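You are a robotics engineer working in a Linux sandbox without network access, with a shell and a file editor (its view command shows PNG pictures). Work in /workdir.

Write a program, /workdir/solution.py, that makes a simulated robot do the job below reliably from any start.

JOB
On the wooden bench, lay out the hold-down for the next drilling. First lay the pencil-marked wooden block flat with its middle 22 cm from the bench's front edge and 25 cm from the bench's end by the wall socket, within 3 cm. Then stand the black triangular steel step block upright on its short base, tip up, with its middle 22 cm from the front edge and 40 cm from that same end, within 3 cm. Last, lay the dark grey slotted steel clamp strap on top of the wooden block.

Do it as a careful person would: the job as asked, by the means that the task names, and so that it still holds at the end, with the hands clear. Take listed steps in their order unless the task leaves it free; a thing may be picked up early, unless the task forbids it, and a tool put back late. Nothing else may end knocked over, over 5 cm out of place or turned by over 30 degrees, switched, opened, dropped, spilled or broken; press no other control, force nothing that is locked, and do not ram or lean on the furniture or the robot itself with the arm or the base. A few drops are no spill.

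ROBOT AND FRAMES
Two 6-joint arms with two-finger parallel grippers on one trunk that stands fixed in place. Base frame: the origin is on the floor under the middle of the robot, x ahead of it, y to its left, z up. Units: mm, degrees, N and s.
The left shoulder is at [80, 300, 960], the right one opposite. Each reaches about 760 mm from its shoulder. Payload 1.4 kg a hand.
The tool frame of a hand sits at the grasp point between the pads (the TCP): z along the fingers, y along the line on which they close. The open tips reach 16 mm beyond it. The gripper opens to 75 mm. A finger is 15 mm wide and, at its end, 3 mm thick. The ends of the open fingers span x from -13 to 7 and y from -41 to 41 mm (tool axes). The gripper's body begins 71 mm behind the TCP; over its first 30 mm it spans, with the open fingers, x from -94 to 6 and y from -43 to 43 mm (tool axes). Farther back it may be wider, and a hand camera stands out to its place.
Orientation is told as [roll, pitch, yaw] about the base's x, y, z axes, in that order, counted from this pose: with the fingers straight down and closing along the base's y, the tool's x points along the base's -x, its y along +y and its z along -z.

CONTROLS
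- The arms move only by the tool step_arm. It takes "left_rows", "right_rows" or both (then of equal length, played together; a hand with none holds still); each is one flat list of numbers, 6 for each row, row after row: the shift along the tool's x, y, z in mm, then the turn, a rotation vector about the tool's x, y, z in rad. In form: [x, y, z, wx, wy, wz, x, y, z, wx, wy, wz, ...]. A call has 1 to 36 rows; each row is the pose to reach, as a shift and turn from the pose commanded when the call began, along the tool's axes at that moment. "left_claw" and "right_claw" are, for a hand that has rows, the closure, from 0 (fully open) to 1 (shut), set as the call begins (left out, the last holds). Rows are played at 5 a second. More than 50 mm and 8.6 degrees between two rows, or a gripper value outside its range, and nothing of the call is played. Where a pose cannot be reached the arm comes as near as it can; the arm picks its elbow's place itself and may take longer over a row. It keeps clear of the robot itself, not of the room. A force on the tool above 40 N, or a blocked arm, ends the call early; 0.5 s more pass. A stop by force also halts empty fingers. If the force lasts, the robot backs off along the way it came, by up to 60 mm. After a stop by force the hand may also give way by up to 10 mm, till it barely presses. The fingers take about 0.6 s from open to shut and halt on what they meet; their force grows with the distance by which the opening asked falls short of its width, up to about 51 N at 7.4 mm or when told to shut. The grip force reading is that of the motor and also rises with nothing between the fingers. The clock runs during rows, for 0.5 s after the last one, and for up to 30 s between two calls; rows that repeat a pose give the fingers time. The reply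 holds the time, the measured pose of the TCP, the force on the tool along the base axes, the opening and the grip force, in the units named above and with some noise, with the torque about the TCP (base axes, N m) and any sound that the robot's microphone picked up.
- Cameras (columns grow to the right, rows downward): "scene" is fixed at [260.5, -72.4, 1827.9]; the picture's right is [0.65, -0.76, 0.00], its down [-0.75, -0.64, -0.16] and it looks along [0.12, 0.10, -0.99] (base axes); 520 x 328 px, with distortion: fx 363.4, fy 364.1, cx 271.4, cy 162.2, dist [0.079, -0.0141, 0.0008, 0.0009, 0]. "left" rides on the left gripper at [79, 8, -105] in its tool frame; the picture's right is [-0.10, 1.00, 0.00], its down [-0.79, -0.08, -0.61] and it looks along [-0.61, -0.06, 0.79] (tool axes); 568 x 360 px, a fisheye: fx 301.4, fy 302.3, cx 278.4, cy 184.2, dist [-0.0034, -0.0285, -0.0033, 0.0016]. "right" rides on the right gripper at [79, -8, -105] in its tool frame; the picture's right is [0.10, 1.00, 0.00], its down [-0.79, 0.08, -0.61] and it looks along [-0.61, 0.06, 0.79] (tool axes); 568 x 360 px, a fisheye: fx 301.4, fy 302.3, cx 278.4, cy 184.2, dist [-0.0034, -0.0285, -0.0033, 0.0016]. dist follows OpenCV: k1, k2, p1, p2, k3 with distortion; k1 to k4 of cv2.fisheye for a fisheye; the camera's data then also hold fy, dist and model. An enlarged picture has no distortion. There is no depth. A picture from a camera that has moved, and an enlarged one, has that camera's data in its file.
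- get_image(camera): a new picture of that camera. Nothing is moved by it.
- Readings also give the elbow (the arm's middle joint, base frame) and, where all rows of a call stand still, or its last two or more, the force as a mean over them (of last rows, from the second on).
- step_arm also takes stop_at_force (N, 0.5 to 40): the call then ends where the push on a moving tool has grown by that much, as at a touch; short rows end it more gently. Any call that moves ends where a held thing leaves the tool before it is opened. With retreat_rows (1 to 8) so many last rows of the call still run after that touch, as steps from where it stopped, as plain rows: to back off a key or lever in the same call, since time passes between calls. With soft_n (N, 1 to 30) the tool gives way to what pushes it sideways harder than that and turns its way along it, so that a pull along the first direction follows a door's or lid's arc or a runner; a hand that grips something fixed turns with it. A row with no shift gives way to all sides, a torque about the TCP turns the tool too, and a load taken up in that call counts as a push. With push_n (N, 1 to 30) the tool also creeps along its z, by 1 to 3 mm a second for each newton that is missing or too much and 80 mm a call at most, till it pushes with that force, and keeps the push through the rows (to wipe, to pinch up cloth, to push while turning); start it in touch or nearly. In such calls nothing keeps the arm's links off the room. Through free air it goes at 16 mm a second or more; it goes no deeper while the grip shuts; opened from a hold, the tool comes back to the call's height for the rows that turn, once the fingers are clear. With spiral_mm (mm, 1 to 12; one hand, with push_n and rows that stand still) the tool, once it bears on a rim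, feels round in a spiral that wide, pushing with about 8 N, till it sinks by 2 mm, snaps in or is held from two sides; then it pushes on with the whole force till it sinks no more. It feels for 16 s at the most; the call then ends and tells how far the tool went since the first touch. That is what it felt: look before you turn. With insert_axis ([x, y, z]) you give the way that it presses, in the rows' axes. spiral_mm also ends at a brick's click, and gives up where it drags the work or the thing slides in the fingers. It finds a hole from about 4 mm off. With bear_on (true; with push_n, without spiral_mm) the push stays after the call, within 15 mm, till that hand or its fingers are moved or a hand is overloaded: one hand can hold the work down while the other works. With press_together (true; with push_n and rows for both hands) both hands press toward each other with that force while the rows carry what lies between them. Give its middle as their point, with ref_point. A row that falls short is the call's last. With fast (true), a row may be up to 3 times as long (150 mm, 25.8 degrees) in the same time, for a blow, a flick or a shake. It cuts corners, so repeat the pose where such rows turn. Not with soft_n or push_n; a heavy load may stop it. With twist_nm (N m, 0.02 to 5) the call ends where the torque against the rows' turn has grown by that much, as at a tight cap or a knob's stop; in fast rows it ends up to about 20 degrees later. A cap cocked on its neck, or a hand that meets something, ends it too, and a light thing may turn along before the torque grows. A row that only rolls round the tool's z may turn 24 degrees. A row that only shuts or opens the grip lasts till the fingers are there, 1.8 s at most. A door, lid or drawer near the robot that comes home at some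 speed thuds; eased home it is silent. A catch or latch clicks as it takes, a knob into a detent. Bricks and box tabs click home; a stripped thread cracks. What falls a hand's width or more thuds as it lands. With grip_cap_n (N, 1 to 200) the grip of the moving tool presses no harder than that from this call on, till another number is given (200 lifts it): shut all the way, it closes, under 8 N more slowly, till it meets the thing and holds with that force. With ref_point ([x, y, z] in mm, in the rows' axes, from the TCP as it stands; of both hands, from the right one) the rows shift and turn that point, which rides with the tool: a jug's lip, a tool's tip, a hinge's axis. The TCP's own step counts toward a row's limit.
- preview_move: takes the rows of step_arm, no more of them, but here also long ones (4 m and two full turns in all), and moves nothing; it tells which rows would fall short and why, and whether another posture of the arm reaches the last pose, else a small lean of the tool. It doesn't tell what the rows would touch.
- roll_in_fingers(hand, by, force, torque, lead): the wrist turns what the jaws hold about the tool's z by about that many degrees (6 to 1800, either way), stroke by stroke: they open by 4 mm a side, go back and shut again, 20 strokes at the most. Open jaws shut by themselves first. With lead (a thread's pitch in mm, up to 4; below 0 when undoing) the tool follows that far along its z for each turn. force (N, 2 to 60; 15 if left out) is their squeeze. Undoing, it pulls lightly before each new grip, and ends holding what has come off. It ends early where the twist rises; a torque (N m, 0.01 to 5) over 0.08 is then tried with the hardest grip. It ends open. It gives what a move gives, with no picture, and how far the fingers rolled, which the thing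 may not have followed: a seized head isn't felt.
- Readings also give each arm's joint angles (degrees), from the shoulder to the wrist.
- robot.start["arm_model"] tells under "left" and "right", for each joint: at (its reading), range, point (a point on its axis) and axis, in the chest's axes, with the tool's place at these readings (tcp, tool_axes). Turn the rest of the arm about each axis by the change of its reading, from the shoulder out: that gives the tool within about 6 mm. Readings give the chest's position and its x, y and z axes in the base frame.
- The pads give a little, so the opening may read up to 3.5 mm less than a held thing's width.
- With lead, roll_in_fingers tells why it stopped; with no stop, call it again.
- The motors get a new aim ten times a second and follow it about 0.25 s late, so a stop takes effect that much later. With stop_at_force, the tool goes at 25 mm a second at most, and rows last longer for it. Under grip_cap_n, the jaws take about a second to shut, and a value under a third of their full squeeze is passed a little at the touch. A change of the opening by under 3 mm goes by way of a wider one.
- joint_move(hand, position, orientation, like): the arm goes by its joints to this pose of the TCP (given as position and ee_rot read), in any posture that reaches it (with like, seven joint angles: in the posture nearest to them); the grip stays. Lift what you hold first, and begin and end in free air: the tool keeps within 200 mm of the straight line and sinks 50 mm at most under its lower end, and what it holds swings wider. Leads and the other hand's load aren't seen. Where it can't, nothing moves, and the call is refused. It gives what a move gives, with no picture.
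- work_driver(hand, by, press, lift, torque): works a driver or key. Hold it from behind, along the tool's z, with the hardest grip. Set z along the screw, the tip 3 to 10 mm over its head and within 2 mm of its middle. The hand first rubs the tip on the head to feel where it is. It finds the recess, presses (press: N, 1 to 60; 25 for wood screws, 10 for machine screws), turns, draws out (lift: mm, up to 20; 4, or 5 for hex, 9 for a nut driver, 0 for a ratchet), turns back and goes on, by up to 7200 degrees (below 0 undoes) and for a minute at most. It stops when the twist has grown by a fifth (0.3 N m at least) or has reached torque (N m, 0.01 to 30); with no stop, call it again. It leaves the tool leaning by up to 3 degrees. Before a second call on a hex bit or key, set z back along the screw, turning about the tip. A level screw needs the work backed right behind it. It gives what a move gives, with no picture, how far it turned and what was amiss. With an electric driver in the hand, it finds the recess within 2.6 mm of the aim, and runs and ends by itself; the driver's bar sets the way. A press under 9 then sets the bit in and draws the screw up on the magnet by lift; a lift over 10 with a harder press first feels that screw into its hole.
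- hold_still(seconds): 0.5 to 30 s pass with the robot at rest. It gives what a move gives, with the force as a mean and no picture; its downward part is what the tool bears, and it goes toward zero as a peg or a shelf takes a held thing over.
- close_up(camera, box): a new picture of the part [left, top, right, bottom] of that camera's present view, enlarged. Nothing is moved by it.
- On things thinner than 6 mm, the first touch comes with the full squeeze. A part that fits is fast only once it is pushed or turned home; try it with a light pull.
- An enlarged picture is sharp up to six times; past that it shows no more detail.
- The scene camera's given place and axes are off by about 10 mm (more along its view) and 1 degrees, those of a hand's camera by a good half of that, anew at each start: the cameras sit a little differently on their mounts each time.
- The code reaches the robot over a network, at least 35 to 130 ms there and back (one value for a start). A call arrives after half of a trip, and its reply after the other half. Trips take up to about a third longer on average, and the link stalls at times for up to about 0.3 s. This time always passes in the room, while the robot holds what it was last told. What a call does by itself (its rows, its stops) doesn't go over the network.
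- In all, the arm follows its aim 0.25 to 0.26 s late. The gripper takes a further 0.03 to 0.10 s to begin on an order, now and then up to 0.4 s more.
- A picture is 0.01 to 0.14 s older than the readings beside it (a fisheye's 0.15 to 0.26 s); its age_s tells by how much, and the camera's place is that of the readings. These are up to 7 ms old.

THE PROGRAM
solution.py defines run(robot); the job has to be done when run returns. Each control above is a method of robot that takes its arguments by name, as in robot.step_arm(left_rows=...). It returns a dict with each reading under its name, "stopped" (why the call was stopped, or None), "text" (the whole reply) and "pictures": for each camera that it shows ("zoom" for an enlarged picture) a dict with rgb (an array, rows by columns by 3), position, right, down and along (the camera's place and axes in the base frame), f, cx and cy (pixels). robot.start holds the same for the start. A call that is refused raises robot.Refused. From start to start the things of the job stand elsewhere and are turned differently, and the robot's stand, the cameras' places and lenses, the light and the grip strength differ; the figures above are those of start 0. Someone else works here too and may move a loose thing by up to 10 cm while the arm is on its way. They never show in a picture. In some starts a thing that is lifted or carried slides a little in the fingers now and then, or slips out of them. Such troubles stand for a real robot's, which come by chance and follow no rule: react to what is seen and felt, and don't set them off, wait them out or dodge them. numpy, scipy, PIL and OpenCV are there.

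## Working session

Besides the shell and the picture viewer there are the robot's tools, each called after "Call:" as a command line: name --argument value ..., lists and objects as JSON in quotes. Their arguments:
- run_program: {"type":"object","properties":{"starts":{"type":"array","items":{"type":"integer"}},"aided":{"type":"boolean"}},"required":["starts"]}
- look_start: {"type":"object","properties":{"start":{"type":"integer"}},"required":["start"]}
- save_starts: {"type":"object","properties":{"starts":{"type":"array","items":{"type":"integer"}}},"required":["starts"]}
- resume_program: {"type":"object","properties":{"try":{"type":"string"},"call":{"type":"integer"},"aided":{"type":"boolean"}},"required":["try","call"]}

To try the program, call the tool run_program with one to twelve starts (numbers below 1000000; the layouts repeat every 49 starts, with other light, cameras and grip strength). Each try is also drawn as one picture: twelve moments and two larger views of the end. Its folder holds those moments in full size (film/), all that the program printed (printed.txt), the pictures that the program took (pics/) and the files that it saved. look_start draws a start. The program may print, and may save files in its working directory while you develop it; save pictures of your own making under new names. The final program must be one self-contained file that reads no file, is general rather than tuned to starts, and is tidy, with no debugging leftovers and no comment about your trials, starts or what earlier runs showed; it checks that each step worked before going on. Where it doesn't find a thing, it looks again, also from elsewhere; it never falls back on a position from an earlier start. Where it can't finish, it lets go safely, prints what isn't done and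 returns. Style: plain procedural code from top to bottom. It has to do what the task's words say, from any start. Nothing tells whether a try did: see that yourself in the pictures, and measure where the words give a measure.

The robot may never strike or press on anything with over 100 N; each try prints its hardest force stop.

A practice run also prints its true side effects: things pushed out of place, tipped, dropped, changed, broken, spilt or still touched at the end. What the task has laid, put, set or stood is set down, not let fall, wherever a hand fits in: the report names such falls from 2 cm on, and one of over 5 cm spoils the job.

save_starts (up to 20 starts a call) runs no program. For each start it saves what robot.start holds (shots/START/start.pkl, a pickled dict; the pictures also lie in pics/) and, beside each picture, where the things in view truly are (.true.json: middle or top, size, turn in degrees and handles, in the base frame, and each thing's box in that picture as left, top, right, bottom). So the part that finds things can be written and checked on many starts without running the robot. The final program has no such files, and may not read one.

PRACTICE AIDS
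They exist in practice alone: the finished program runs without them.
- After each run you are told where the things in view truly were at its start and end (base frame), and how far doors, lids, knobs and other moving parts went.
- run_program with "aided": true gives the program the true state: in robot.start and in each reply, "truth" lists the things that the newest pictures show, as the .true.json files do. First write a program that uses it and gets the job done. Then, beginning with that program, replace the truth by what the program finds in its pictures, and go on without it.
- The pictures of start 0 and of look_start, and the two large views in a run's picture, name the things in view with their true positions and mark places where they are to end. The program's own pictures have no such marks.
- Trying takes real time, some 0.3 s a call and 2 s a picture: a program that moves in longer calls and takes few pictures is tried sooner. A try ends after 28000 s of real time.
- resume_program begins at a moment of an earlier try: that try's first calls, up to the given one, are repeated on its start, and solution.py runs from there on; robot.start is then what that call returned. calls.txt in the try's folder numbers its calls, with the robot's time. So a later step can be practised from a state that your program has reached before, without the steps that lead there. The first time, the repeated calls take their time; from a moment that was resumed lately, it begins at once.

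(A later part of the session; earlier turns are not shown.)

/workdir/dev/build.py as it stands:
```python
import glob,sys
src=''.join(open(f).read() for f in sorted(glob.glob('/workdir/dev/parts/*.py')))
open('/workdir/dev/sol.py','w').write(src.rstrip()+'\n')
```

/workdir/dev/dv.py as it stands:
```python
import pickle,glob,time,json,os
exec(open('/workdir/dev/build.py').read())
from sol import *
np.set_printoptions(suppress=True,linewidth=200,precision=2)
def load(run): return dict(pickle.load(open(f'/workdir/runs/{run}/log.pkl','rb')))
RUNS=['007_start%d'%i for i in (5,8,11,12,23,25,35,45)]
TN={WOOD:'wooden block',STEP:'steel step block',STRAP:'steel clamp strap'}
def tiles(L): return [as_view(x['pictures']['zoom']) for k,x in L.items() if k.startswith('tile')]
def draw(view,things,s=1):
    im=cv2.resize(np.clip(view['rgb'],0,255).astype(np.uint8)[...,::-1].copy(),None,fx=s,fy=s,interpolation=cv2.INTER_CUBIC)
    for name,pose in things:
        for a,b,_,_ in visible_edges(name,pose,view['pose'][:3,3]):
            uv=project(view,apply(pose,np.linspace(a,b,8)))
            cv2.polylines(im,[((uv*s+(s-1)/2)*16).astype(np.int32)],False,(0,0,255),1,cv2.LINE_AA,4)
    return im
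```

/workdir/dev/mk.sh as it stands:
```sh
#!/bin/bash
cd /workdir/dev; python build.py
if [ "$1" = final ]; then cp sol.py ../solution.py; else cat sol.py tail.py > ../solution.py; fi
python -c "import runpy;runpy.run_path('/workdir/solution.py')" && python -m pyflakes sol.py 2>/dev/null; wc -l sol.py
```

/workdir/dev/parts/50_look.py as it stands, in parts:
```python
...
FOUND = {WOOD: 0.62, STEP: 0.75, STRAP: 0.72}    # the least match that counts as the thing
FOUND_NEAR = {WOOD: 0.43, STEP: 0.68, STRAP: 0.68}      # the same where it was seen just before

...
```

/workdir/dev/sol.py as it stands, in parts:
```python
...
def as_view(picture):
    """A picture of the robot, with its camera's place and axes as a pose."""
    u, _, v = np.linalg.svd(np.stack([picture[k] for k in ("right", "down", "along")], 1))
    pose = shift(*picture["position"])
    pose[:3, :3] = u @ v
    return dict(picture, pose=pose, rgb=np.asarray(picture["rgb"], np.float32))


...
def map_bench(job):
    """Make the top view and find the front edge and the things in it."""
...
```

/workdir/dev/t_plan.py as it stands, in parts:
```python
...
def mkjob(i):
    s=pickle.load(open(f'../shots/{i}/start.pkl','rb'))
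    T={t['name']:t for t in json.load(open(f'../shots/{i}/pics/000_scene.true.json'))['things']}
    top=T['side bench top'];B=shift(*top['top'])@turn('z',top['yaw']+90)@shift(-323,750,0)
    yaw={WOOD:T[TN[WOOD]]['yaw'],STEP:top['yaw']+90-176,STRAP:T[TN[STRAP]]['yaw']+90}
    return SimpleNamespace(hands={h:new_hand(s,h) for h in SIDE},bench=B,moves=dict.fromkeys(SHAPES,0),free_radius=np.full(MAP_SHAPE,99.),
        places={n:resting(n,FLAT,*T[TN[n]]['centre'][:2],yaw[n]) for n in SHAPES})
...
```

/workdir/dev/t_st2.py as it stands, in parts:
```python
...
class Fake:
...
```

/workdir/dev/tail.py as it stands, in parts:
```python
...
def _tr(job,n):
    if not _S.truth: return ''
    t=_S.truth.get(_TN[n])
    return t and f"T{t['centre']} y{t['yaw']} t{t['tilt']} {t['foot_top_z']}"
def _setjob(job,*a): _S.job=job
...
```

Call:
run_program --starts '[0,1,3,15,19,25,27,42]' --aided true

```text
start 0: the program ran to its end; ended at 250 s after 143 calls; force stops 0; side effects: none; picture: runs/021_start0/film.png
truly, at the start (base frame, mm): wooden block middle [464.0, 173.0, 909.0], turned 0.0 degrees; side bench top top [693.0, -450.0, 900.0], turned -90.0 degrees; steel step block middle [428.0, -37.0, 913.0], turned -176.0 degrees; steel clamp strap middle [415.0, -151.0, 910.0], turned -118.0 degrees; left side bench drawer middle [566.0, -121.0, 778.0], slid to 0.0 (shut 0.0, open 415.0); microfibre cloth middle [570.0, -508.0, 903.0], its own corners [[451.0, -642.0, 903.0], [694.0, -629.0, 904.0], [684.0, -383.0, 903.0], [440.0, -395.0, 904.0]], 100% lying open; spare cap screw middle [468.0, -690.0, 916.0], turned 0.0 degrees
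truly, at the end (base frame, mm): wooden block middle [588.0, 48.0, 909.0], turned 6.0 degrees; side bench top top [693.0, -450.0, 900.0], turned -90.0 degrees; steel step block middle [583.0, -101.0, 942.0], turned 112.0 degrees; steel clamp strap middle [592.0, 46.0, 928.0], turned -84.0 degrees; spare cap screw middle [468.0, -690.0, 916.0], turned 0.0 degrees
truly, parts that move: left side bench drawer slides from 0 (shut) to 415 (open) mm: 0 at the start, 0 to 0 on the way, 0 at the end; pack two catch turns from 0 (shut) to 9 (open) degrees: -0 at the start, -0 to -0 on the way, -0 at the end; g clamp screw turns from 5000 (shut) to 0 (open) degrees: -0 at the start, -0 to -0 on the way, -0 at the end; g clamp pad slides from -25 (shut) to 42 (open) mm: -0 at the start, -0 to -0 on the way, -0 at the end

start 1: the program ran to its end; ended at 401 s after 223 calls; force stops 0; side effects: none; picture: runs/021_start1/film.png
truly, at the start (base frame, mm): wooden block middle [576.0, 277.0, 909.0], turned 0.0 degrees; side bench top top [743.0, -400.0, 900.0], turned -90.0 degrees; steel step block middle [478.0, 13.0, 913.0], turned -176.0 degrees; steel clamp strap middle [507.0, -242.0, 910.0], turned -126.0 degrees; microfibre cloth middle [620.0, -458.0, 903.0], its own corners [[501.0, -592.0, 903.0], [744.0, -579.0, 904.0], [734.0, -333.0, 903.0], [490.0, -345.0, 904.0]], 100% lying open; spare cap screw middle [518.0, -640.0, 916.0], turned 0.0 degrees; left side bench drawer middle [616.0, -71.0, 778.0], slid to 0.0 (shut 0.0, open 415.0)
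truly, at the end (base frame, mm): wooden block middle [643.0, 96.0, 909.0], turned 6.0 degrees; side bench top top [743.0, -400.0, 900.0], turned -90.0 degrees; steel step block middle [647.0, -48.0, 942.0], turned 109.0 degrees; steel clamp strap middle [639.0, 91.0, 928.0], turned -88.0 degrees; spare cap screw middle [518.0, -640.0, 916.0], turned 0.0 degrees
truly, parts that move: left side bench drawer slides from 0 (shut) to 415 (open) mm: 0 at the start, 0 to 0 on the way, 0 at the end; pack two catch turns from 0 (shut) to 9 (open) degrees: -0 at the start, -0 to -0 on the way, -0 at the end; g clamp screw turns from 5000 (shut) to 0 (open) degrees: -0 at the start, -0 to -0 on the way, -0 at the end; g clamp pad slides from -25 (shut) to 42 (open) mm: -0 at the start, -0 to -0 on the way, -0 at the end

start 3: the program ran to its end; ended at 285 s after 162 calls; force stops 0; side effects: none; picture: runs/021_start3/film.png
truly, at the start (base frame, mm): wooden block middle [482.0, 156.0, 909.0], turned 0.0 degrees; side bench top top [693.0, -500.0, 900.0], turned -90.0 degrees; steel step block middle [428.0, -87.0, 913.0], turned -176.0 degrees; steel clamp strap middle [653.0, -328.0, 910.0], turned 134.0 degrees; left side bench drawer middle [566.0, -171.0, 778.0], slid to 0.0 (shut 0.0, open 415.0); microfibre cloth middle [570.0, -558.0, 903.0], its own corners [[451.0, -692.0, 903.0], [694.0, -679.0, 904.0], [684.0, -433.0, 903.0], [440.0, -445.0, 904.0]], 100% lying open
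truly, at the end (base frame, mm): wooden block middle [592.0, 2.0, 909.0], turned 0.0 degrees; side bench top top [693.0, -500.0, 900.0], turned -90.0 degrees; steel step block middle [579.0, -143.0, 942.0], turned 104.0 degrees; steel clamp strap middle [588.0, 11.0, 928.0], turned 90.0 degrees; spare cap screw middle [468.0, -740.0, 916.0], turned 0.0 degrees
truly, parts that move: left side bench drawer slides from 0 (shut) to 415 (open) mm: 0 at the start, 0 to 0 on the way, 0 at the end; pack two catch turns from 0 (shut) to 9 (open) degrees: -0 at the start, -0 to -0 on the way, -0 at the end; g clamp screw turns from 5000 (shut) to 0 (open) degrees: -0 at the start, -0 to -0 on the way, -0 at the end; g clamp pad slides from -25 (shut) to 42 (open) mm: -0 at the start, -0 to -0 on the way, -0 at the end

start 15: the program ran to its end; ended at 330 s after 207 calls; force stops 0; side effects: none; picture: runs/021_start15/film.png
truly, at the start (base frame, mm): wooden block middle [519.0, 158.0, 909.0], turned 0.0 degrees; side bench top top [693.0, -450.0, 900.0], turned -90.0 degrees; steel step block middle [428.0, -37.0, 913.0], turned -176.0 degrees; steel clamp strap middle [598.0, -238.0, 910.0], turned 28.0 degrees; left side bench drawer middle [566.0, -121.0, 778.0], slid to 0.0 (shut 0.0, open 415.0); microfibre cloth middle [570.0, -508.0, 903.0], its own corners [[451.0, -642.0, 903.0], [694.0, -629.0, 904.0], [684.0, -383.0, 903.0], [440.0, -395.0, 904.0]], 100% lying open; spare cap screw middle [468.0, -690.0, 916.0], turned 0.0 degrees
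truly, at the end (base frame, mm): wooden block middle [586.0, 48.0, 909.0], turned 6.0 degrees; side bench top top [693.0, -450.0, 900.0], turned -90.0 degrees; steel step block middle [583.0, -94.0, 942.0], turned 94.0 degrees; steel clamp strap middle [585.0, 46.0, 928.0], turned 96.0 degrees; microfibre cloth middle [570.0, -508.0, 903.0], its own corners [[451.0, -642.0, 903.0], [694.0, -629.0, 904.0], [684.0, -383.0, 903.0], [440.0, -395.0, 904.0]], 100% lying open
truly, parts that move: left side bench drawer slides from 0 (shut) to 415 (open) mm: 0 at the start, 0 to 0 on the way, 0 at the end; pack two catch turns from 0 (shut) to 9 (open) degrees: -0 at the start, -0 to -0 on the way, -0 at the end; g clamp screw turns from 5000 (shut) to 0 (open) degrees: -0 at the start, -0 to -0 on the way, -0 at the end; g clamp pad slides from -25 (shut) to 42 (open) mm: -0 at the start, -0 to -0 on the way, -0 at the end

start 19: the program ran to its end; ended at 343 s after 202 calls; force stops 0; side effects: none; picture: runs/021_start19/film.png
truly, at the start (base frame, mm): wooden block middle [477.0, 206.0, 909.0], turned 0.0 degrees; side bench top top [643.0, -500.0, 900.0], turned -90.0 degrees; steel step block middle [378.0, -87.0, 913.0], turned -176.0 degrees; steel clamp strap middle [578.0, -321.0, 910.0], turned 169.0 degrees; microfibre cloth middle [520.0, -558.0, 903.0], its own corners [[401.0, -692.0, 903.0], [644.0, -679.0, 904.0], [634.0, -433.0, 903.0], [390.0, -445.0, 904.0]], 100% lying open; spare cap screw middle [418.0, -740.0, 916.0], turned 0.0 degrees
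truly, at the end (base frame, mm): wooden block middle [537.0, -1.0, 909.0], turned 6.0 degrees; side bench top top [643.0, -500.0, 900.0], turned -90.0 degrees; steel step block middle [534.0, -145.0, 942.0], turned 68.0 degrees; steel clamp strap middle [540.0, 1.0, 928.0], turned 96.0 degrees; spare cap screw middle [418.0, -740.0, 916.0], turned 0.0 degrees; microfibre cloth middle [520.0, -558.0, 903.0], its own corners [[401.0, -692.0, 903.0], [644.0, -679.0, 904.0], [634.0, -433.0, 903.0], [390.0, -445.0, 904.0]], 100% lying open
truly, parts that move: pack two catch turns from 0 (shut) to 9 (open) degrees: -0 at the start, -0 to -0 on the way, -0 at the end; left side bench drawer slides from 0 (shut) to 415 (open) mm: 0 at the start, 0 to 0 on the way, 0 at the end; g clamp screw turns from 5000 (shut) to 0 (open) degrees: -0 at the start, -0 to -0 on the way, -0 at the end; g clamp pad slides from -25 (shut) to 42 (open) mm: -0 at the start, -0 to -0 on the way, -0 at the end

start 25: the program ran to its end; ended at 281 s after 197 calls; force stops 0; side effects: none; picture: runs/021_start25/film.png
truly, at the start (base frame, mm): wooden block middle [597.0, 193.0, 909.0], turned 0.0 degrees; side bench top top [793.0, -350.0, 900.0], turned -90.0 degrees; steel step block middle [528.0, 63.0, 913.0], turned -176.0 degrees; steel clamp strap middle [517.0, -198.0, 910.0], turned -51.0 degrees; microfibre cloth middle [670.0, -408.0, 903.0], its own corners [[551.0, -542.0, 903.0], [794.0, -529.0, 904.0], [784.0, -283.0, 903.0], [540.0, -295.0, 904.0]], 100% lying open; spare cap screw middle [568.0, -590.0, 916.0], turned 0.0 degrees; left side bench drawer middle [666.0, -21.0, 778.0], slid to 0.0 (shut 0.0, open 415.0)
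truly, at the end (base frame, mm): wooden block middle [687.0, 149.0, 909.0], turned 7.0 degrees; side bench top top [793.0, -350.0, 900.0], turned -90.0 degrees; steel step block middle [683.0, -5.0, 942.0], turned -113.0 degrees; steel clamp strap middle [517.0, -198.0, 910.0], turned -51.0 degrees
truly, parts that move: left side bench drawer slides from 0 (shut) to 415 (open) mm: 0 at the start, 0 to 0 on the way, 0 at the end; pack two catch turns from 0 (shut) to 9 (open) degrees: -0 at the start, -0 to -0 on the way, -0 at the end; g clamp screw turns from 5000 (shut) to 0 (open) degrees: -0 at the start, -0 to -0 on the way, -0 at the end; g clamp pad slides from -25 (shut) to 42 (open) mm: -0 at the start, -0 to -0 on the way, -0 at the end

start 27: the program ran to its end; ended at 141 s after 77 calls; force stops 0; side effects: strap is still touched; picture: runs/021_start27/film.png
truly, at the start (base frame, mm): wooden block middle [473.0, 243.0, 909.0], turned 0.0 degrees; side bench top top [693.0, -450.0, 900.0], turned -90.0 degrees; steel step block middle [428.0, -37.0, 913.0], turned -176.0 degrees; steel clamp strap middle [647.0, -261.0, 910.0], turned -177.0 degrees; left side bench drawer middle [566.0, -121.0, 778.0], slid to 0.0 (shut 0.0, open 415.0); microfibre cloth middle [570.0, -508.0, 903.0], its own corners [[451.0, -642.0, 903.0], [694.0, -629.0, 904.0], [684.0, -383.0, 903.0], [440.0, -395.0, 904.0]], 100% lying open; spare cap screw middle [468.0, -690.0, 916.0], turned 0.0 degrees
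truly, at the end (base frame, mm): wooden block middle [595.0, 45.0, 909.0], turned 6.0 degrees; side bench top top [693.0, -450.0, 900.0], turned -90.0 degrees; steel step block middle [428.0, -37.0, 913.0], turned -176.0 degrees; steel clamp strap middle [440.0, -175.0, 910.0], turned -173.0 degrees; microfibre cloth middle [570.0, -508.0, 903.0], its own corners [[451.0, -642.0, 903.0], [694.0, -629.0, 904.0], [684.0, -383.0, 903.0], [440.0, -395.0, 904.0]], 100% lying open; pack two catch middle [782.0, 0.0, 973.0], turned to -0.0 degrees (shut 0.0, open 9.0); g clamp screw middle [836.0, -157.0, 912.0], turned to -0.0 degrees (shut 5000.0, open 0.0); battery charger middle [818.0, 0.0, 929.0], turned -90.0 degrees; drill battery middle [838.0, 0.0, 975.0], turned -90.0 degrees
truly, parts that move: left side bench drawer slides from 0 (shut) to 415 (open) mm: 0 at the start, 0 to 0 on the way, 0 at the end; pack two catch turns from 0 (shut) to 9 (open) degrees: -0 at the start, -0 to -0 on the way, -0 at the end; g clamp screw turns from 5000 (shut) to 0 (open) degrees: -0 at the start, -0 to -0 on the way, -0 at the end; g clamp pad slides from -25 (shut) to 42 (open) mm: -0 at the start, -0 to -0 on the way, -0 at the end

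start 42: the program ran to its end; ended at 440 s after 246 calls; force stops 0; side effects: none; picture: runs/021_start42/film.png
truly, at the start (base frame, mm): wooden block middle [510.0, 254.0, 909.0], turned 0.0 degrees; side bench top top [743.0, -400.0, 900.0], turned -90.0 degrees; steel step block middle [478.0, 13.0, 913.0], turned -176.0 degrees; steel clamp strap middle [680.0, -169.0, 910.0], turned 157.0 degrees; microfibre cloth middle [620.0, -458.0, 903.0], its own corners [[501.0, -592.0, 903.0], [744.0, -579.0, 904.0], [734.0, -333.0, 903.0], [490.0, -345.0, 904.0]], 100% lying open; left side bench drawer middle [616.0, -71.0, 778.0], slid to 0.0 (shut 0.0, open 415.0); spare cap screw middle [518.0, -640.0, 916.0], turned 0.0 degrees
truly, at the end (base frame, mm): wooden block middle [640.0, 97.0, 909.0], turned 5.0 degrees; side bench top top [743.0, -400.0, 900.0], turned -90.0 degrees; steel step block middle [644.0, -58.0, 942.0], turned -125.0 degrees; steel clamp strap middle [638.0, 93.0, 928.0], turned 95.0 degrees
truly, parts that move: left side bench drawer slides from 0 (shut) to 415 (open) mm: 0 at the start, 0 to 0 on the way, 0 at the end; pack two catch turns from 0 (shut) to 9 (open) degrees: -0 at the start, -0 to -0 on the way, -0 at the end; g clamp screw turns from 5000 (shut) to 0 (open) degrees: -0 at the start, -0 to -0 on the way, -0 at the end; g clamp pad slides from -25 (shut) to 42 (open) mm: -0 at the start, -0 to -0 on the way, -0 at the end
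```

```bash
cd /workdir/runs; for d in 021_start{25,27}; do echo == $d; grep -v "look . True" $d/out.txt | grep -v " over w" | cut -c1-150 | uniq | tail -32; done; for d in 021*; do echo $d $(grep -c PINCH $d/out.txt) pinches; grep "Trying" $d/out.txt | sort | uniq -c; done
```

```text
== 021_start25
#85 PLACES strp 292,-67 z0 y90 r2 | wood 223,252 z0 y5 r0 | step 92,337 z0 y1 r2
#85 MOVE left step 220,400 z0 y61 r2 c5 t60  h20 2s
#89 pre 0.87 [ -6.3   6.1 -13. ]
#97 pre 0.74 [ 7.  -6.8 24.7]
Trying again: the fingers met something on the way to the step block
#98 WITHDRAW
#112 PLACES strp 292,-67 z0 y89 r2 | wood 223,252 z0 y5 r0 | step 92,337 z0 y1 r2
#112 MOVE left step 220,400 z0 y67 r2 c7 t60  h20 1s
#116 pre 0.89 [-2.9 -0.6 -4. ]
#121 pre 0.63 [ 6.4 -0.1 23.2]
#123 took w 25.4 [-0.3 -0.1  0.8] T[554.0, 63.0, 942.0] y178.0 t0 [900.0, 984.0]
#135 down w 25.4 [ 0.3 -2.1  9.1] T[682.0, -5.0, 942.0] y-113.0 t1 [900.0, 985.0]
#149 PLACES strp 292,-68 z0 y90 r2 | wood 223,251 z0 y5 r0 | step 219,406 z0 y67 r2
Trying again: the arms have no way to bring the clamp strap to its place
#149 WITHDRAW
#157 PLACES strp 292,-67 z0 y90 r2 | wood 223,251 z0 y5 r0 | step 220,406 z0 y66 r2
Trying again: the arms have no way to bring the clamp strap to its place
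#157 WITHDRAW
#165 PLACES strp 292,-67 z0 y90 r2 | wood 223,251 z0 y5 r0 | step 220,406 z0 y67 r2
Trying again: the arms have no way to bring the clamp strap to its place
#165 WITHDRAW
#173 PLACES strp 292,-68 z0 y90 r2 | wood 223,252 z0 y5 r0 | step 219,406 z0 y66 r2
Trying again: the arms have no way to bring the clamp strap to its place
#173 WITHDRAW
#181 PLACES strp 292,-67 z0 y90 r2 | wood 223,251 z0 y5 r0 | step 220,406 z0 y66 r2
Trying again: the arms have no way to bring the clamp strap to its place
#181 WITHDRAW
#189 PLACES strp 292,-68 z0 y89 r2 | wood 223,251 z0 y5 r0 | step 220,406 z0 y67 r2
Trying again: the arms have no way to bring the clamp strap to its place
#189 WITHDRAW
#197 PLACES strp 292,-68 z0 y90 r2 | wood 223,251 z0 y5 r0 | step 219,406 z0 y66 r2
Not done: ['clamp strap']
== 021_start27
    ~~~~~~~^^^^^^^^^^^^^^^^^^^^^^^
  File "solution.py", line 1471, in work_on
    (carry if move.pinch is None else stand_up)(job, move)
    ~~~~~~~~~~~~~~~~~~~~~~~~~~~~~~~~~~~~~~~~~~~^^^^^^^^^^^
  File "solution.py", line 1396, in carry
    rest_on_bench(job, hand, move.end @ move.grip)
    ~~~~~~~~~~~~~^^^^^^^^^^^^^^^^^^^^^^^^^^^^^^^^^
  File "solution.py", line 1529, in g
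    t=_time.process_time();r=f(*a,**k)
                             ~^^^^^^^^
  File "solution.py", line 1358, in rest_on_bench
    glide(job, hand, shift(0, 0, -depth) @ tool, 4, load=0.0)
    ~~~~~^^^^^^^^^^^^^^^^^^^^^^^^^^^^^^^^^^^^^^^^^^^^^^^^^^^^
  File "solution.py", line 741, in glide
    follow(job, hand, joints_to(hand, np.array(poses)), speed, **options)
    ~~~~~~^^^^^^^^^^^^^^^^^^^^^^^^^^^^^^^^^^^^^^^^^^^^^^^^^^^^^^^^^^^^^^^
  File "solution.py", line 734, in follow
    play(job, hand, np.array([np.interp(stops, way, joint) for joint in path.T]).T, **options)
    ~~~~^^^^^^^^^^^^^^^^^^^^^^^^^^^^^^^^^^^^^^^^^^^^^^^^^^^^^^^^^^^^^^^^^^^^^^^^^^^^^^^^^^^^^^
  File "solution.py", line 712, in play
    reply = note(job, job.robot.step_arm(**{hand.side + "_rows": rows.ravel().tolist()},
                      ~~~~~~~~~~~~~~~~~~^^^^^^^^^^^^^^^^^^^^^^^^^^^^^^^^^^^^^^^^^^^^^^^^
                                         **options))
                                         ^^^^^^^^^^
  File "solution.py", line 1515, in f
    r=getattr(s._r,n)(**k);_LOG.append((n,k,r));_S.t=r.get('t',_S.t)
           ~~~~~~~~~~~~^^
Refused: row 1 steps farther than a row can; nothing moved
021_start0 1 pinches
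021_start1 2 pinches
      1 Trying again: stopped in row 1 (left hand): the held thing left the tool; the commanded pose is now the measured one
021_start15 1 pinches
      1 Trying again: the wooden block is no longer where it was
021_start19 2 pinches
      1 Trying again: stopped in row 4 (right hand): the held thing left the tool; the commanded pose is now the measured one
      1 Trying again: the step block is no longer where it was
021_start25 1 pinches
      6 Trying again: the arms have no way to bring the clamp strap to its place
      1 Trying again: the fingers met something on the way to the step block
021_start27 0 pinches
021_start3 1 pinches
021_start42 1 pinches
      1 Trying again: stopped in row 5 (right hand): the held thing left the tool; the commanded pose is now the measured one
      1 Trying again: the clamp strap is no longer where it was
```

```bash
cd /workdir/runs; grep -v "look . True" 021_start27/out.txt | head -14 | cut -c1-150; tail -22 021_start27/mv.txt | cut -c1-170; echo; grep -v "look . True" 021_start25/out.txt | head -16 | cut -c1-150; grep "fit clamp" 021_start25/mv.txt | head
```

```text
#22 bench [370.  306.3] 0.2 lift 20
#22 PLACES strp 278,558 z0 y-87 r0 | wood 105,54 z0 y0 r0 | step 60,333 z0 y-176 r0
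#22 MOVE left wood 220,250 z0 y6 r0 c1 t40  h20 0s
#25 pre 0.88 [ 0.1 -0.5  0.1]
#29 pre 0.76 [2.  1.  0.1]
#31 took w 49.6 [-0.5 -0.4  0.9] T[473.0, 241.0, 909.0] y0.0 t0 [900.0, 918.0]
#38 over w 49.2 [ 3.8 -1.2  8.6] T[591.0, 46.0, 913.0] y6.0 t3 [900.0, 927.0]
#39 down w 49.2 [ 8.  -1.8 16.3] T[595.0, 46.0, 911.0] y7.0 t1 [900.0, 922.0]
#50 PLACES strp 278,558 z0 y-87 r0 | wood 226,252 z0 y7 r0 | step 60,333 z0 y-176 r0
#50 MOVE right strp 80,480 z0 y-42 r0 c17 t48 drag h0 2s
#53 pre 0.99 [-0.4 -0.2 -0.5]
#57 pre 0.99 [-0.8  0.2 -0.5]
#61 took w 26.3 [-0.7  2.1  8. ] T[642.0, -247.0, 910.0] y142.0 t0 [900.0, 920.0]
#76 over w 26.3 [-2.2  2.6  2.4] T[440.0, -175.0, 910.0] y-173.0 t0 [900.0, 920.0]
>> look r True m0.94 [-0.2  0.  -0.1 -0.7  1.2 -0.9]
>> pre 0.99 [-0.4 -0.2 -0.5]
   #54 113s r n5 [ 638.1 -253.2  969.9] off [ 2.4 -0.7  1.3] dq [-0.1 -0.   0.1 -0.7  0.1  0.2] w 75.1 L0.0 
   #55 114s r n5 [ 643.9 -240.9  949.2] off [-1.  -0.2  0.7] dq [-0.1 -0.  -0.1  0.4  0.4 -0.2] w 75.1 L0.0 
>> pre 0.99 [-0.8  0.2 -0.5]
   #58 118s r n6 [ 645.  -241.5  918.9] off [ 0.1 -0.8 -4.6] dq [-0.   0.7 -0.5  0.3 -0.1 -0.1] w 75.1 L0.0 
   #59 119s r n2 [ 644.2 -240.9  919.3] off [-0.7 -0.2 -4.2] dq [ 0.   0.2  0.4 -0.2 -0.2  0. ] w 75.1 L0.0 
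   #60 120s r n2 [ 643.8 -239.9  923.2] off [-1.1  0.8 -0.3] dq [ 0.   0.  -0.1  0.4  0.1  0.1] w 75.1 L0.0 
   #61 122s r n5 [ 644.2 -238.5  931.5] off [-0.7  2.1  8. ] dq [ 0.  -0.7 -0.2  0.3  0.5  0.4] w 26.3 L0.0 
>> took w 26.3 [-0.7  2.1  8. ] T[642.0, -247.0, 910.0] y142.0 t0 [900.0, 920.0]
   #62 123s r n2 [ 644.4 -239.2  931. ] off [-0.9  1.2  7.4] dq [-0.  -1.   0.5 -0.2  0.5  0.4] w 26.3 L0.0 
   #63 124s r n2 [ 644.6 -238.9  930.6] off [-0.7  1.5  7.1] dq [ 0.1 -0.8  0.1  0.1  0.3  0.2] w 26.3 L0.0 
   #64 125s r n2 [ 644.7 -239.5  930.4] off [-0.6  0.9  6.9] dq [ 0.  -0.7  0.1  0.2  0.3  0.1] w 26.3 L0.0 
   #65 126s r n2 [ 647.4 -239.8  930.2] off [2.1 0.6 6.7] dq [-0.   0.4 -2.   1.   0.4 -0.1] w 26.3 L0.0 
   #66 127s r n2 [ 647.1 -239.4  930.3] off [1.9 1.  6.7] dq [-0.  -0.4 -0.3 -0.3  0.5  0. ] w 26.3 L0.0 
   #69 134s r n25 [ 458.8 -166.8  931.5] off [17.9  2.7  7.7] dq [-0.5 -0.5 -0.2 -4.   2.  -0.6] w 26.3 L0.0 
   #70 135s r n2 [ 451.1 -166.1  930.5] off [10.1  3.3  6.8] dq [-0.2 -0.6 -0.2 -2.2  1.6 -0.5] w 26.3 L0.0 
   #71 136s r n2 [ 447.4 -166.4  930.3] off [6.4 3.  6.7] dq [-0.2 -0.5 -0.3 -1.1  1.4 -0.6] w 26.3 L0.0 
   #72 137s r n2 [ 445.6 -166.3  930.1] off [4.6 3.1 6.5] dq [ 0.  -0.5 -0.4 -0.7  1.1 -0.1] w 26.3 L0.0 
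   #73 138s r n2 [ 445.2 -166.4  929.9] off [4.2 3.  6.3] dq [-0.  -0.3 -0.6 -0.3  1.1 -0.3] w 26.3 L0.0 
   #76 140s r n3 [ 438.8 -166.7  929.9] off [-2.2  2.6  2.4] dq [ 0.2  0.1 -0.4  0.9  0.7  0.2] w 26.3 L0.0 
>> over w 26.3 [-2.2  2.6  2.4] T[440.0, -175.0, 910.0] y-173.0 t0 [900.0, 920.0]

#24 bench [454.3 399.1] -1.2 lift 17
#24 PLACES strp 292,-67 z0 y90 r2 | wood 134,207 z0 y-1 r0 | step 66,336 z0 y-177 r0
#24 MOVE left wood 220,250 z0 y5 r0 c2 t45  h20 0s
#27 pre 0.87 [-0.1 -0.3  0.4]
#31 pre 0.75 [2.  2.8 0.2]
#33 took w 49.4 [-0.3 -0.5  1.4] T[597.0, 190.0, 909.0] y1.0 t0 [900.0, 918.0]
#45 over w 49.4 [ 1.2 -0.   0.5] T[685.0, 149.0, 910.0] y7.0 t1 [900.0, 920.0]
#46 down w 49.4 [ 2.3 -0.5 10.5] T[687.0, 149.0, 910.0] y7.0 t1 [900.0, 920.0]
#59 PLACES strp 292,-68 z0 y90 r2 | wood 223,251 z0 y5 r0 | step 66,336 z0 y-177 r0
#59 PINCH left c0.0 2s
#62 pre 0.99 [-0.1 -1.5  0.3]
#66 pre 1.00 [ 4.3  1.3 -0.5]
#68 took w 22.1 [ 0.   0.2 -1.5] T[528.0, 63.0, 913.0] y-168.0 t90 [900.0, 925.0]
#71 over w 19.4 [3.  0.8 1.9] T[555.0, 64.0, 942.0] y-178.0 t1 [900.0, 984.0]
#72 down w 19.4 [3.9 0.1 7.1] T[556.0, 64.0, 942.0] y-178.0 t2 [900.0, 985.0]
#85 PLACES strp 292,-67 z0 y90 r2 | wood 223,252 z0 y5 r0 | step 92,337 z0 y1 r2
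   fit clamp strap 0.84 strp 53,149 z0 y38 r0
   fit clamp strap 0.82 strp 52,149 z0 y39 r1
   fit clamp strap 0.95 strp 286,-507 z0 y89 r2
   fit clamp strap 0.95 strp 292,-512 z0 y90 r2
   fit clamp strap 0.95 strp 292,-68 z0 y90 r2
   fit clamp strap 0.95 strp 292,-67 z0 y90 r2
   fit clamp strap 0.95 strp 292,-67 z0 y89 r2
   fit clamp strap 0.96 strp 292,-68 z0 y90 r2
   fit clamp strap 0.95 strp 292,-67 z0 y90 r2
   fit clamp strap 0.96 strp 292,-67 z0 y90 r2
```

```bash
cd /workdir/dev; cat > t_top.py <<'E'
from t_st2 import *
d='../runs/'+sys.argv[1]
L=pickle.load(open(d+'/log.pkl','rb'));st=L[0][2]
job=SimpleNamespace(robot=Fake(L),scene=as_view(st["pictures"]["scene"]),scene_lift=0.0,bench=None,places={})
top=map_bench(job)
im=draw(top,list(job.places.items()))[::-1,::-1]
S=pickle.load(open(d+'/st.pkl','rb'))
ims=[draw(dict(s['view'],rgb=s['view']['rgb'].astype(np.float32)),[(s['name'],s['expected'])]) for s in [S[int(i)] for i in sys.argv[2:]]]
print([(i,s['call'],s['tag']) for i,s in enumerate(S)])
if ims:
    r=np.vstack(ims);im=np.hstack([cv2.resize(im,(int(1020*len(r)/760),len(r))),r])
cv2.imwrite('/tmp/a.png',im)
E
python t_top.py 021_start25 6 7
```

```text
[(0, 27, 'pre'), (1, 31, 'pre'), (2, 37, 'lifted'), (3, 44, 'arrived'), (4, 62, 'pre'), (5, 66, 'pre'), (6, 89, 'pre'), (7, 97, 'pre'), (8, 116, 'pre'), (9, 121, 'pre'), (10, 126, 'lifted'), (11, 133, 'arrived')]
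```

View /tmp/a.png

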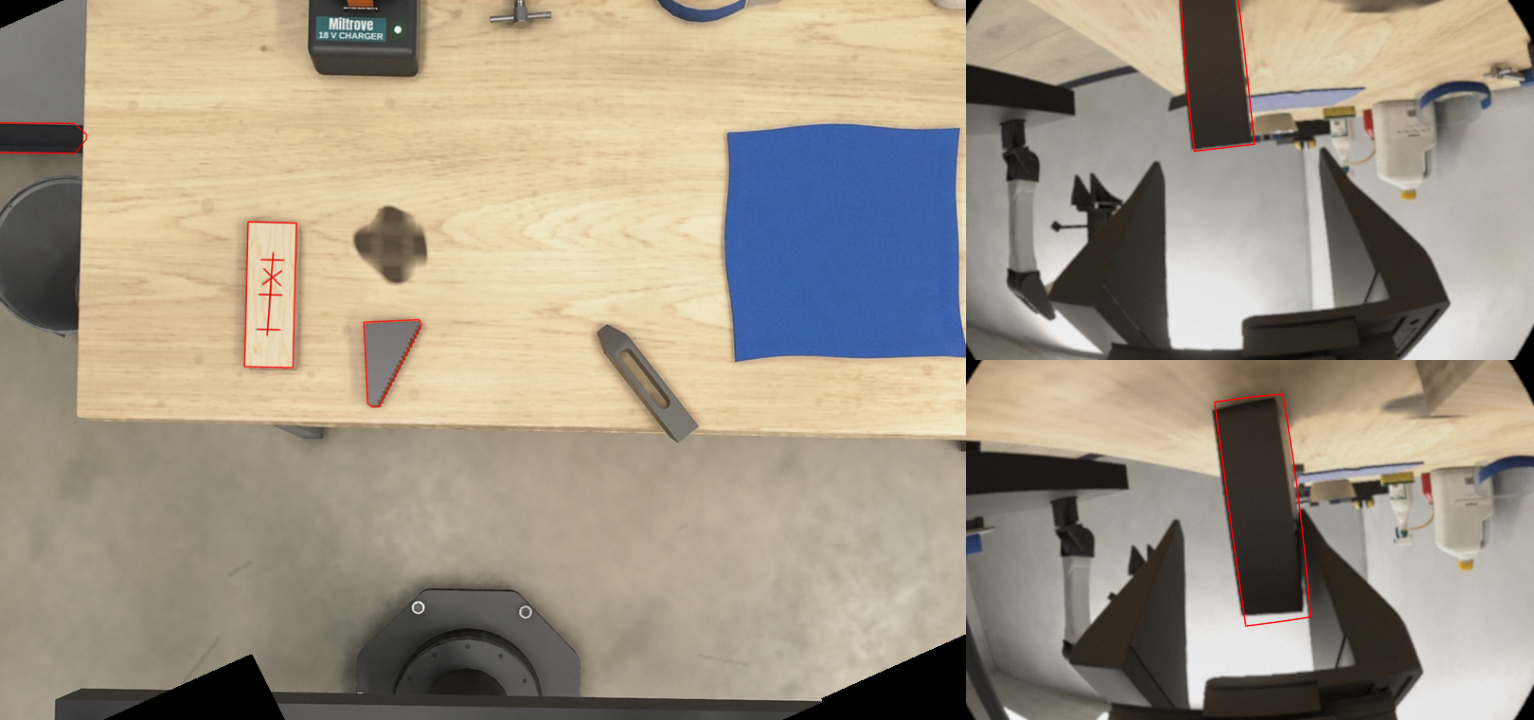

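```bash
cd /workdir/runs; for d in 021_start{1,19,42}; do echo == $d; grep -B7 -A3 "held thing left" $d/out.txt | grep -v "look . True" | cut -c1-140;  done; for d in 021*; do echo $d; grep -A4 PINCH $d/out.txt | grep took | cut -c1-100; grep -A5 PINCH $d/out.txt | grep "over w" | cut -c1-100; done
```

```text
== 021_start1
#151 down w 26.7 [1.1 0.2 8.4] T[500.0, -132.0, 910.0] y-127.0 t0 [900.0, 920.0]
#162 PLACES strp 83,481 z0 y-37 r0 | wood 227,254 z0 y7 r0 | step 229,397 z-0 y-71 r2
#162 MOVE left strp 219,254 z18 y2 r0 c2 t45  h38 0s
#166 pre 0.98 [-3.1  2.2 -0.2]
#171 pre 1.00 [2.  1.1 0.4]
#173 took w 26.7 [ 0.6  1.2 -0.9] T[500.0, -133.0, 910.0] y-127.0 t0 [900.0, 920.0]
Trying again: stopped in row 1 (left hand): the held thing left the tool; the commanded pose is now the measured one
#175 WITHDRAW
#187 PLACES strp 81,480 z0 y-34 r0 | wood 227,254 z0 y7 r0 | step 230,397 z-0 y-72 r2
#187 MOVE left strp 219,254 z18 y2 r0 c2 t45  h38 0s
== 021_start19
#96 WITHDRAW
#108 PLACES strp 207,565 z0 y105 r0 | wood 220,251 z0 y6 r0 | step 120,387 z0 y-170 r0
#108 PINCH right c0.0 0s
#111 pre 1.00 [-0.1  0.2  0.2]
#115 pre 1.00 [-0.2 -2.1 -0.2]
#117 took w 22.2 [ 0.3 -1.5 -0.1] T[437.0, -135.0, 913.0] y-83.0 t90 [900.0, 926.0]
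Trying again: stopped in row 4 (right hand): the held thing left the tool; the commanded pose is now the measured one
#120 WITHDRAW
#120 over w 6.8 [ 0. -0.  0.] T[466.0, -128.0, 942.0] y-171.0 t0 [900.0, 984.0]
#121 down w 0.0 [1.5 0.6 5.3] T[466.0, -128.0, 942.0] y-171.0 t0 [900.0, 984.0]
== 021_start42
#151 WITHDRAW
#163 PLACES strp 39,558 z0 y-108 r0 | wood 221,250 z0 y5 r0 | step 225,404 z0 y54 r2
#163 MOVE right strp 80,480 z0 y147 r0 c8 t25  h20 1s
#167 pre 0.95 [-0.7  1.4  0.2]
#171 pre 0.95 [1.  1.5 0.2]
#173 took w 27.0 [ 0.6 -0.3  0.2] T[455.0, -211.0, 910.0] y164.0 t0 [900.0, 920.0]
Trying again: stopped in row 5 (right hand): the held thing left the tool; the commanded pose is now the measured one
#174 WITHDRAW
#186 PLACES strp 35,559 z0 y-105 r0 | wood 221,250 z0 y5 r0 | step 225,404 z0 y54 r2
#186 MOVE right strp 80,480 z0 y150 r0 c8 t25  h20 1s
021_start0
#61 took w 19.4 [-0.6 -0.4 -1.2] T[428.0, -37.0, 913.0] y89.0 t90 [900.0, 925.0]
#64 over w 16.9 [4.5 2.3 4.6] T[456.0, -34.0, 942.0] y-178.0 t1 [900.0, 985.0]
021_start1
#60 took w 22.1 [ 0.4 -0.6 -2. ] T[478.0, 13.0, 913.0] y146.0 t90 [900.0, 925.0]
#86 took w 22.1 [ 0.5 -1.2  1.2] T[492.0, 21.0, 913.0] y117.0 t90 [900.0, 925.0]
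#63 over w 19.4 [ 0.4  0.3 -5.9] T[511.0, 15.0, 943.0] y-178.0 t29 [900.0, 987.0]
#89 over w 19.2 [4.1 1.1 2.5] T[520.0, 20.0, 943.0] y174.0 t5 [900.0, 987.0]
021_start15
#122 took w 19.6 [-0.  -0.8 -0.6] T[428.0, -37.0, 913.0] y93.0 t90 [900.0, 925.0]
#125 over w 19.3 [ 2.6 -0.8  0.1] T[459.0, -35.0, 944.0] y-178.0 t19 [900.0, 988.0]
021_start19
#117 took w 22.2 [ 0.3 -1.5 -0.1] T[437.0, -135.0, 913.0] y-83.0 t90 [900.0, 926.0]
021_start25
#68 took w 22.1 [ 0.   0.2 -1.5] T[528.0, 63.0, 913.0] y-168.0 t90 [900.0, 925.0]
#71 over w 19.4 [3.  0.8 1.9] T[555.0, 64.0, 942.0] y-178.0 t1 [900.0, 984.0]
021_start27
021_start3
#71 took w 22.1 [-0.2 -0.1 -0.6] T[428.0, -86.0, 913.0] y-133.0 t90 [900.0, 925.0]
#74 over w 22.1 [ 2.4 -0.1 -1.1] T[457.0, -84.0, 943.0] y-178.0 t6 [900.0, 987.0]
021_start42
#93 took w 19.8 [ 0.3  0.9 -2.1] T[479.0, 13.0, 913.0] y107.0 t90 [900.0, 925.0]
#96 over w 19.4 [ 2.8 -1.2  1.7] T[507.0, 11.0, 944.0] y-178.0 t12 [900.0, 988.0]
```

```bash
cd /workdir/dev; cat > t_hand.py <<'E'
from dv import *
import sys
for d in sorted(glob.glob('../runs/'+sys.argv[1]+'*')):
    S=pickle.load(open(d+'/st.pkl','rb'));o=[]
    for i,s in enumerate(S):
        if s['tag']=='pre': 
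            t=s['truth'];off=np.array(t['centre'][:2])-s['expected'][:2,3] if t else 0
            continue
        t=s['truth'];E=s['expected']
        o.append('%s%d%s %s t%d f%d'%(s['name'][:2],i,s['tag'][0],np.rint(np.array(t['centre'])-E[:3,3]-np.r_[off,0]).astype(int),t['tilt'],t['foot_top_z'][0]-900))
    print(d[12:],' | '.join(o).replace('  ',' ').replace('[ ','['))
E
python t_hand.py 021
```

```text
start0 wo2l [-2 -1 -1] t1 f13 | wo3a [2 3 -2] t1 f18 | st8l [-3 -2 -4] t1 f18 | st9a [-6 4 -6] t1 f15 | cl12l [0 -3 -1] t0 f33 | cl13a [-3 3 -1] t0 f38
start1 wo2l [-1 0 -1] t1 f13 | wo3a [-4 -1 -8] t4 f8 | st10l [0 0 -1] t1 f15 | st11a [6 -4 -3] t1 f17 | cl14l [1 1 0] t0 f15 | cl15a [4 -1 0] t0 f20 | cl20l [-1 0 -5] t1 f33 | cl21a [-3 -1 -6] t1 f31
start15 wo4l [2 0 0] t1 f17 | wo5a [0 0 -1] t1 f12 | cl8l [-2 1 -2] t0 f0 | cl9a [-3 -2 -2] t0 f0 | st14l [-4 1 -3] t0 f21 | st15a [-7 7 -4] t1 f17 | cl18l [-1 -3 -2] t2 f31 | cl19a [0 -5 -1] t1 f38
start19 wo2l [0 -1 -1] t1 f13 | wo3a [-3 -1 -4] t0 f18 | cl6l [4 6 -3] t1 f0 | cl7a [7 -2 -3] t1 f0 | st14l [0 0 -1] t0 f19 | st15a [-5 5 -1] t0 f21 | cl18l [2 1 -2] t0 f34 | cl19a [4 -2 -5] t1 f35
start25 wo2l [0 -3 -2] t0 f17 | wo3a [2 1 -4] t1 f10 | st10l [-2 1 -3] t0 f18 | st11a [-4 0 -4] t1 f16
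start27 wo2l [1 -1 -1] t0 f16 | wo3a [-2  0 -10] t5 f6 | cl6l [-5 12 -7] t0 f0 | cl7a [-6 5 -6] t2 f0
start3 wo2l [0 0 0] t0 f18 | wo3a [2 2 -3] t0 f15 | st8l [-2 1 0] t1 f18 | st9a [-8 5 1] t0 f23 | cl12l [-2 1 0] t1 f40 | cl13a [-1 3 0] t0 f36
start42 wo2l [0 -2 -1] t1 f14 | wo3a [1 3 -1] t0 f19 | cl6l [8 1 -2] t0 f0 | cl7a [5 2 0] t1 f0 | st12l [-4 -1 -2] t1 f15 | st13a [-4 4 -8] t3 f12 | cl20l [-3 1 -1] t1 f16 | cl21a [-4 2 -3] t2 f15 | cl24l [-3 -3 -1] t1 f35 | cl25a [-6 -3 -1] t0 f39
```

```bash
cd /workdir/dev; sed -i 's/STEP: 0.68, STRAP: 0.68}/STEP: 0.65, STRAP: 0.65}/' parts/50_look.py; sed -i 's/moves=dict.fromkeys(SHAPES,0),/moves=dict.fromkeys(SHAPES,0),troubles=0,/' t_plan.py; ./mk.sh; ls ../runs/021_start0
```

```text
1512 sol.py
calls.txt
film
film.png
log.pkl
mv.txt
out.txt
pics
printed.txt
solution.py
st.pkl
```

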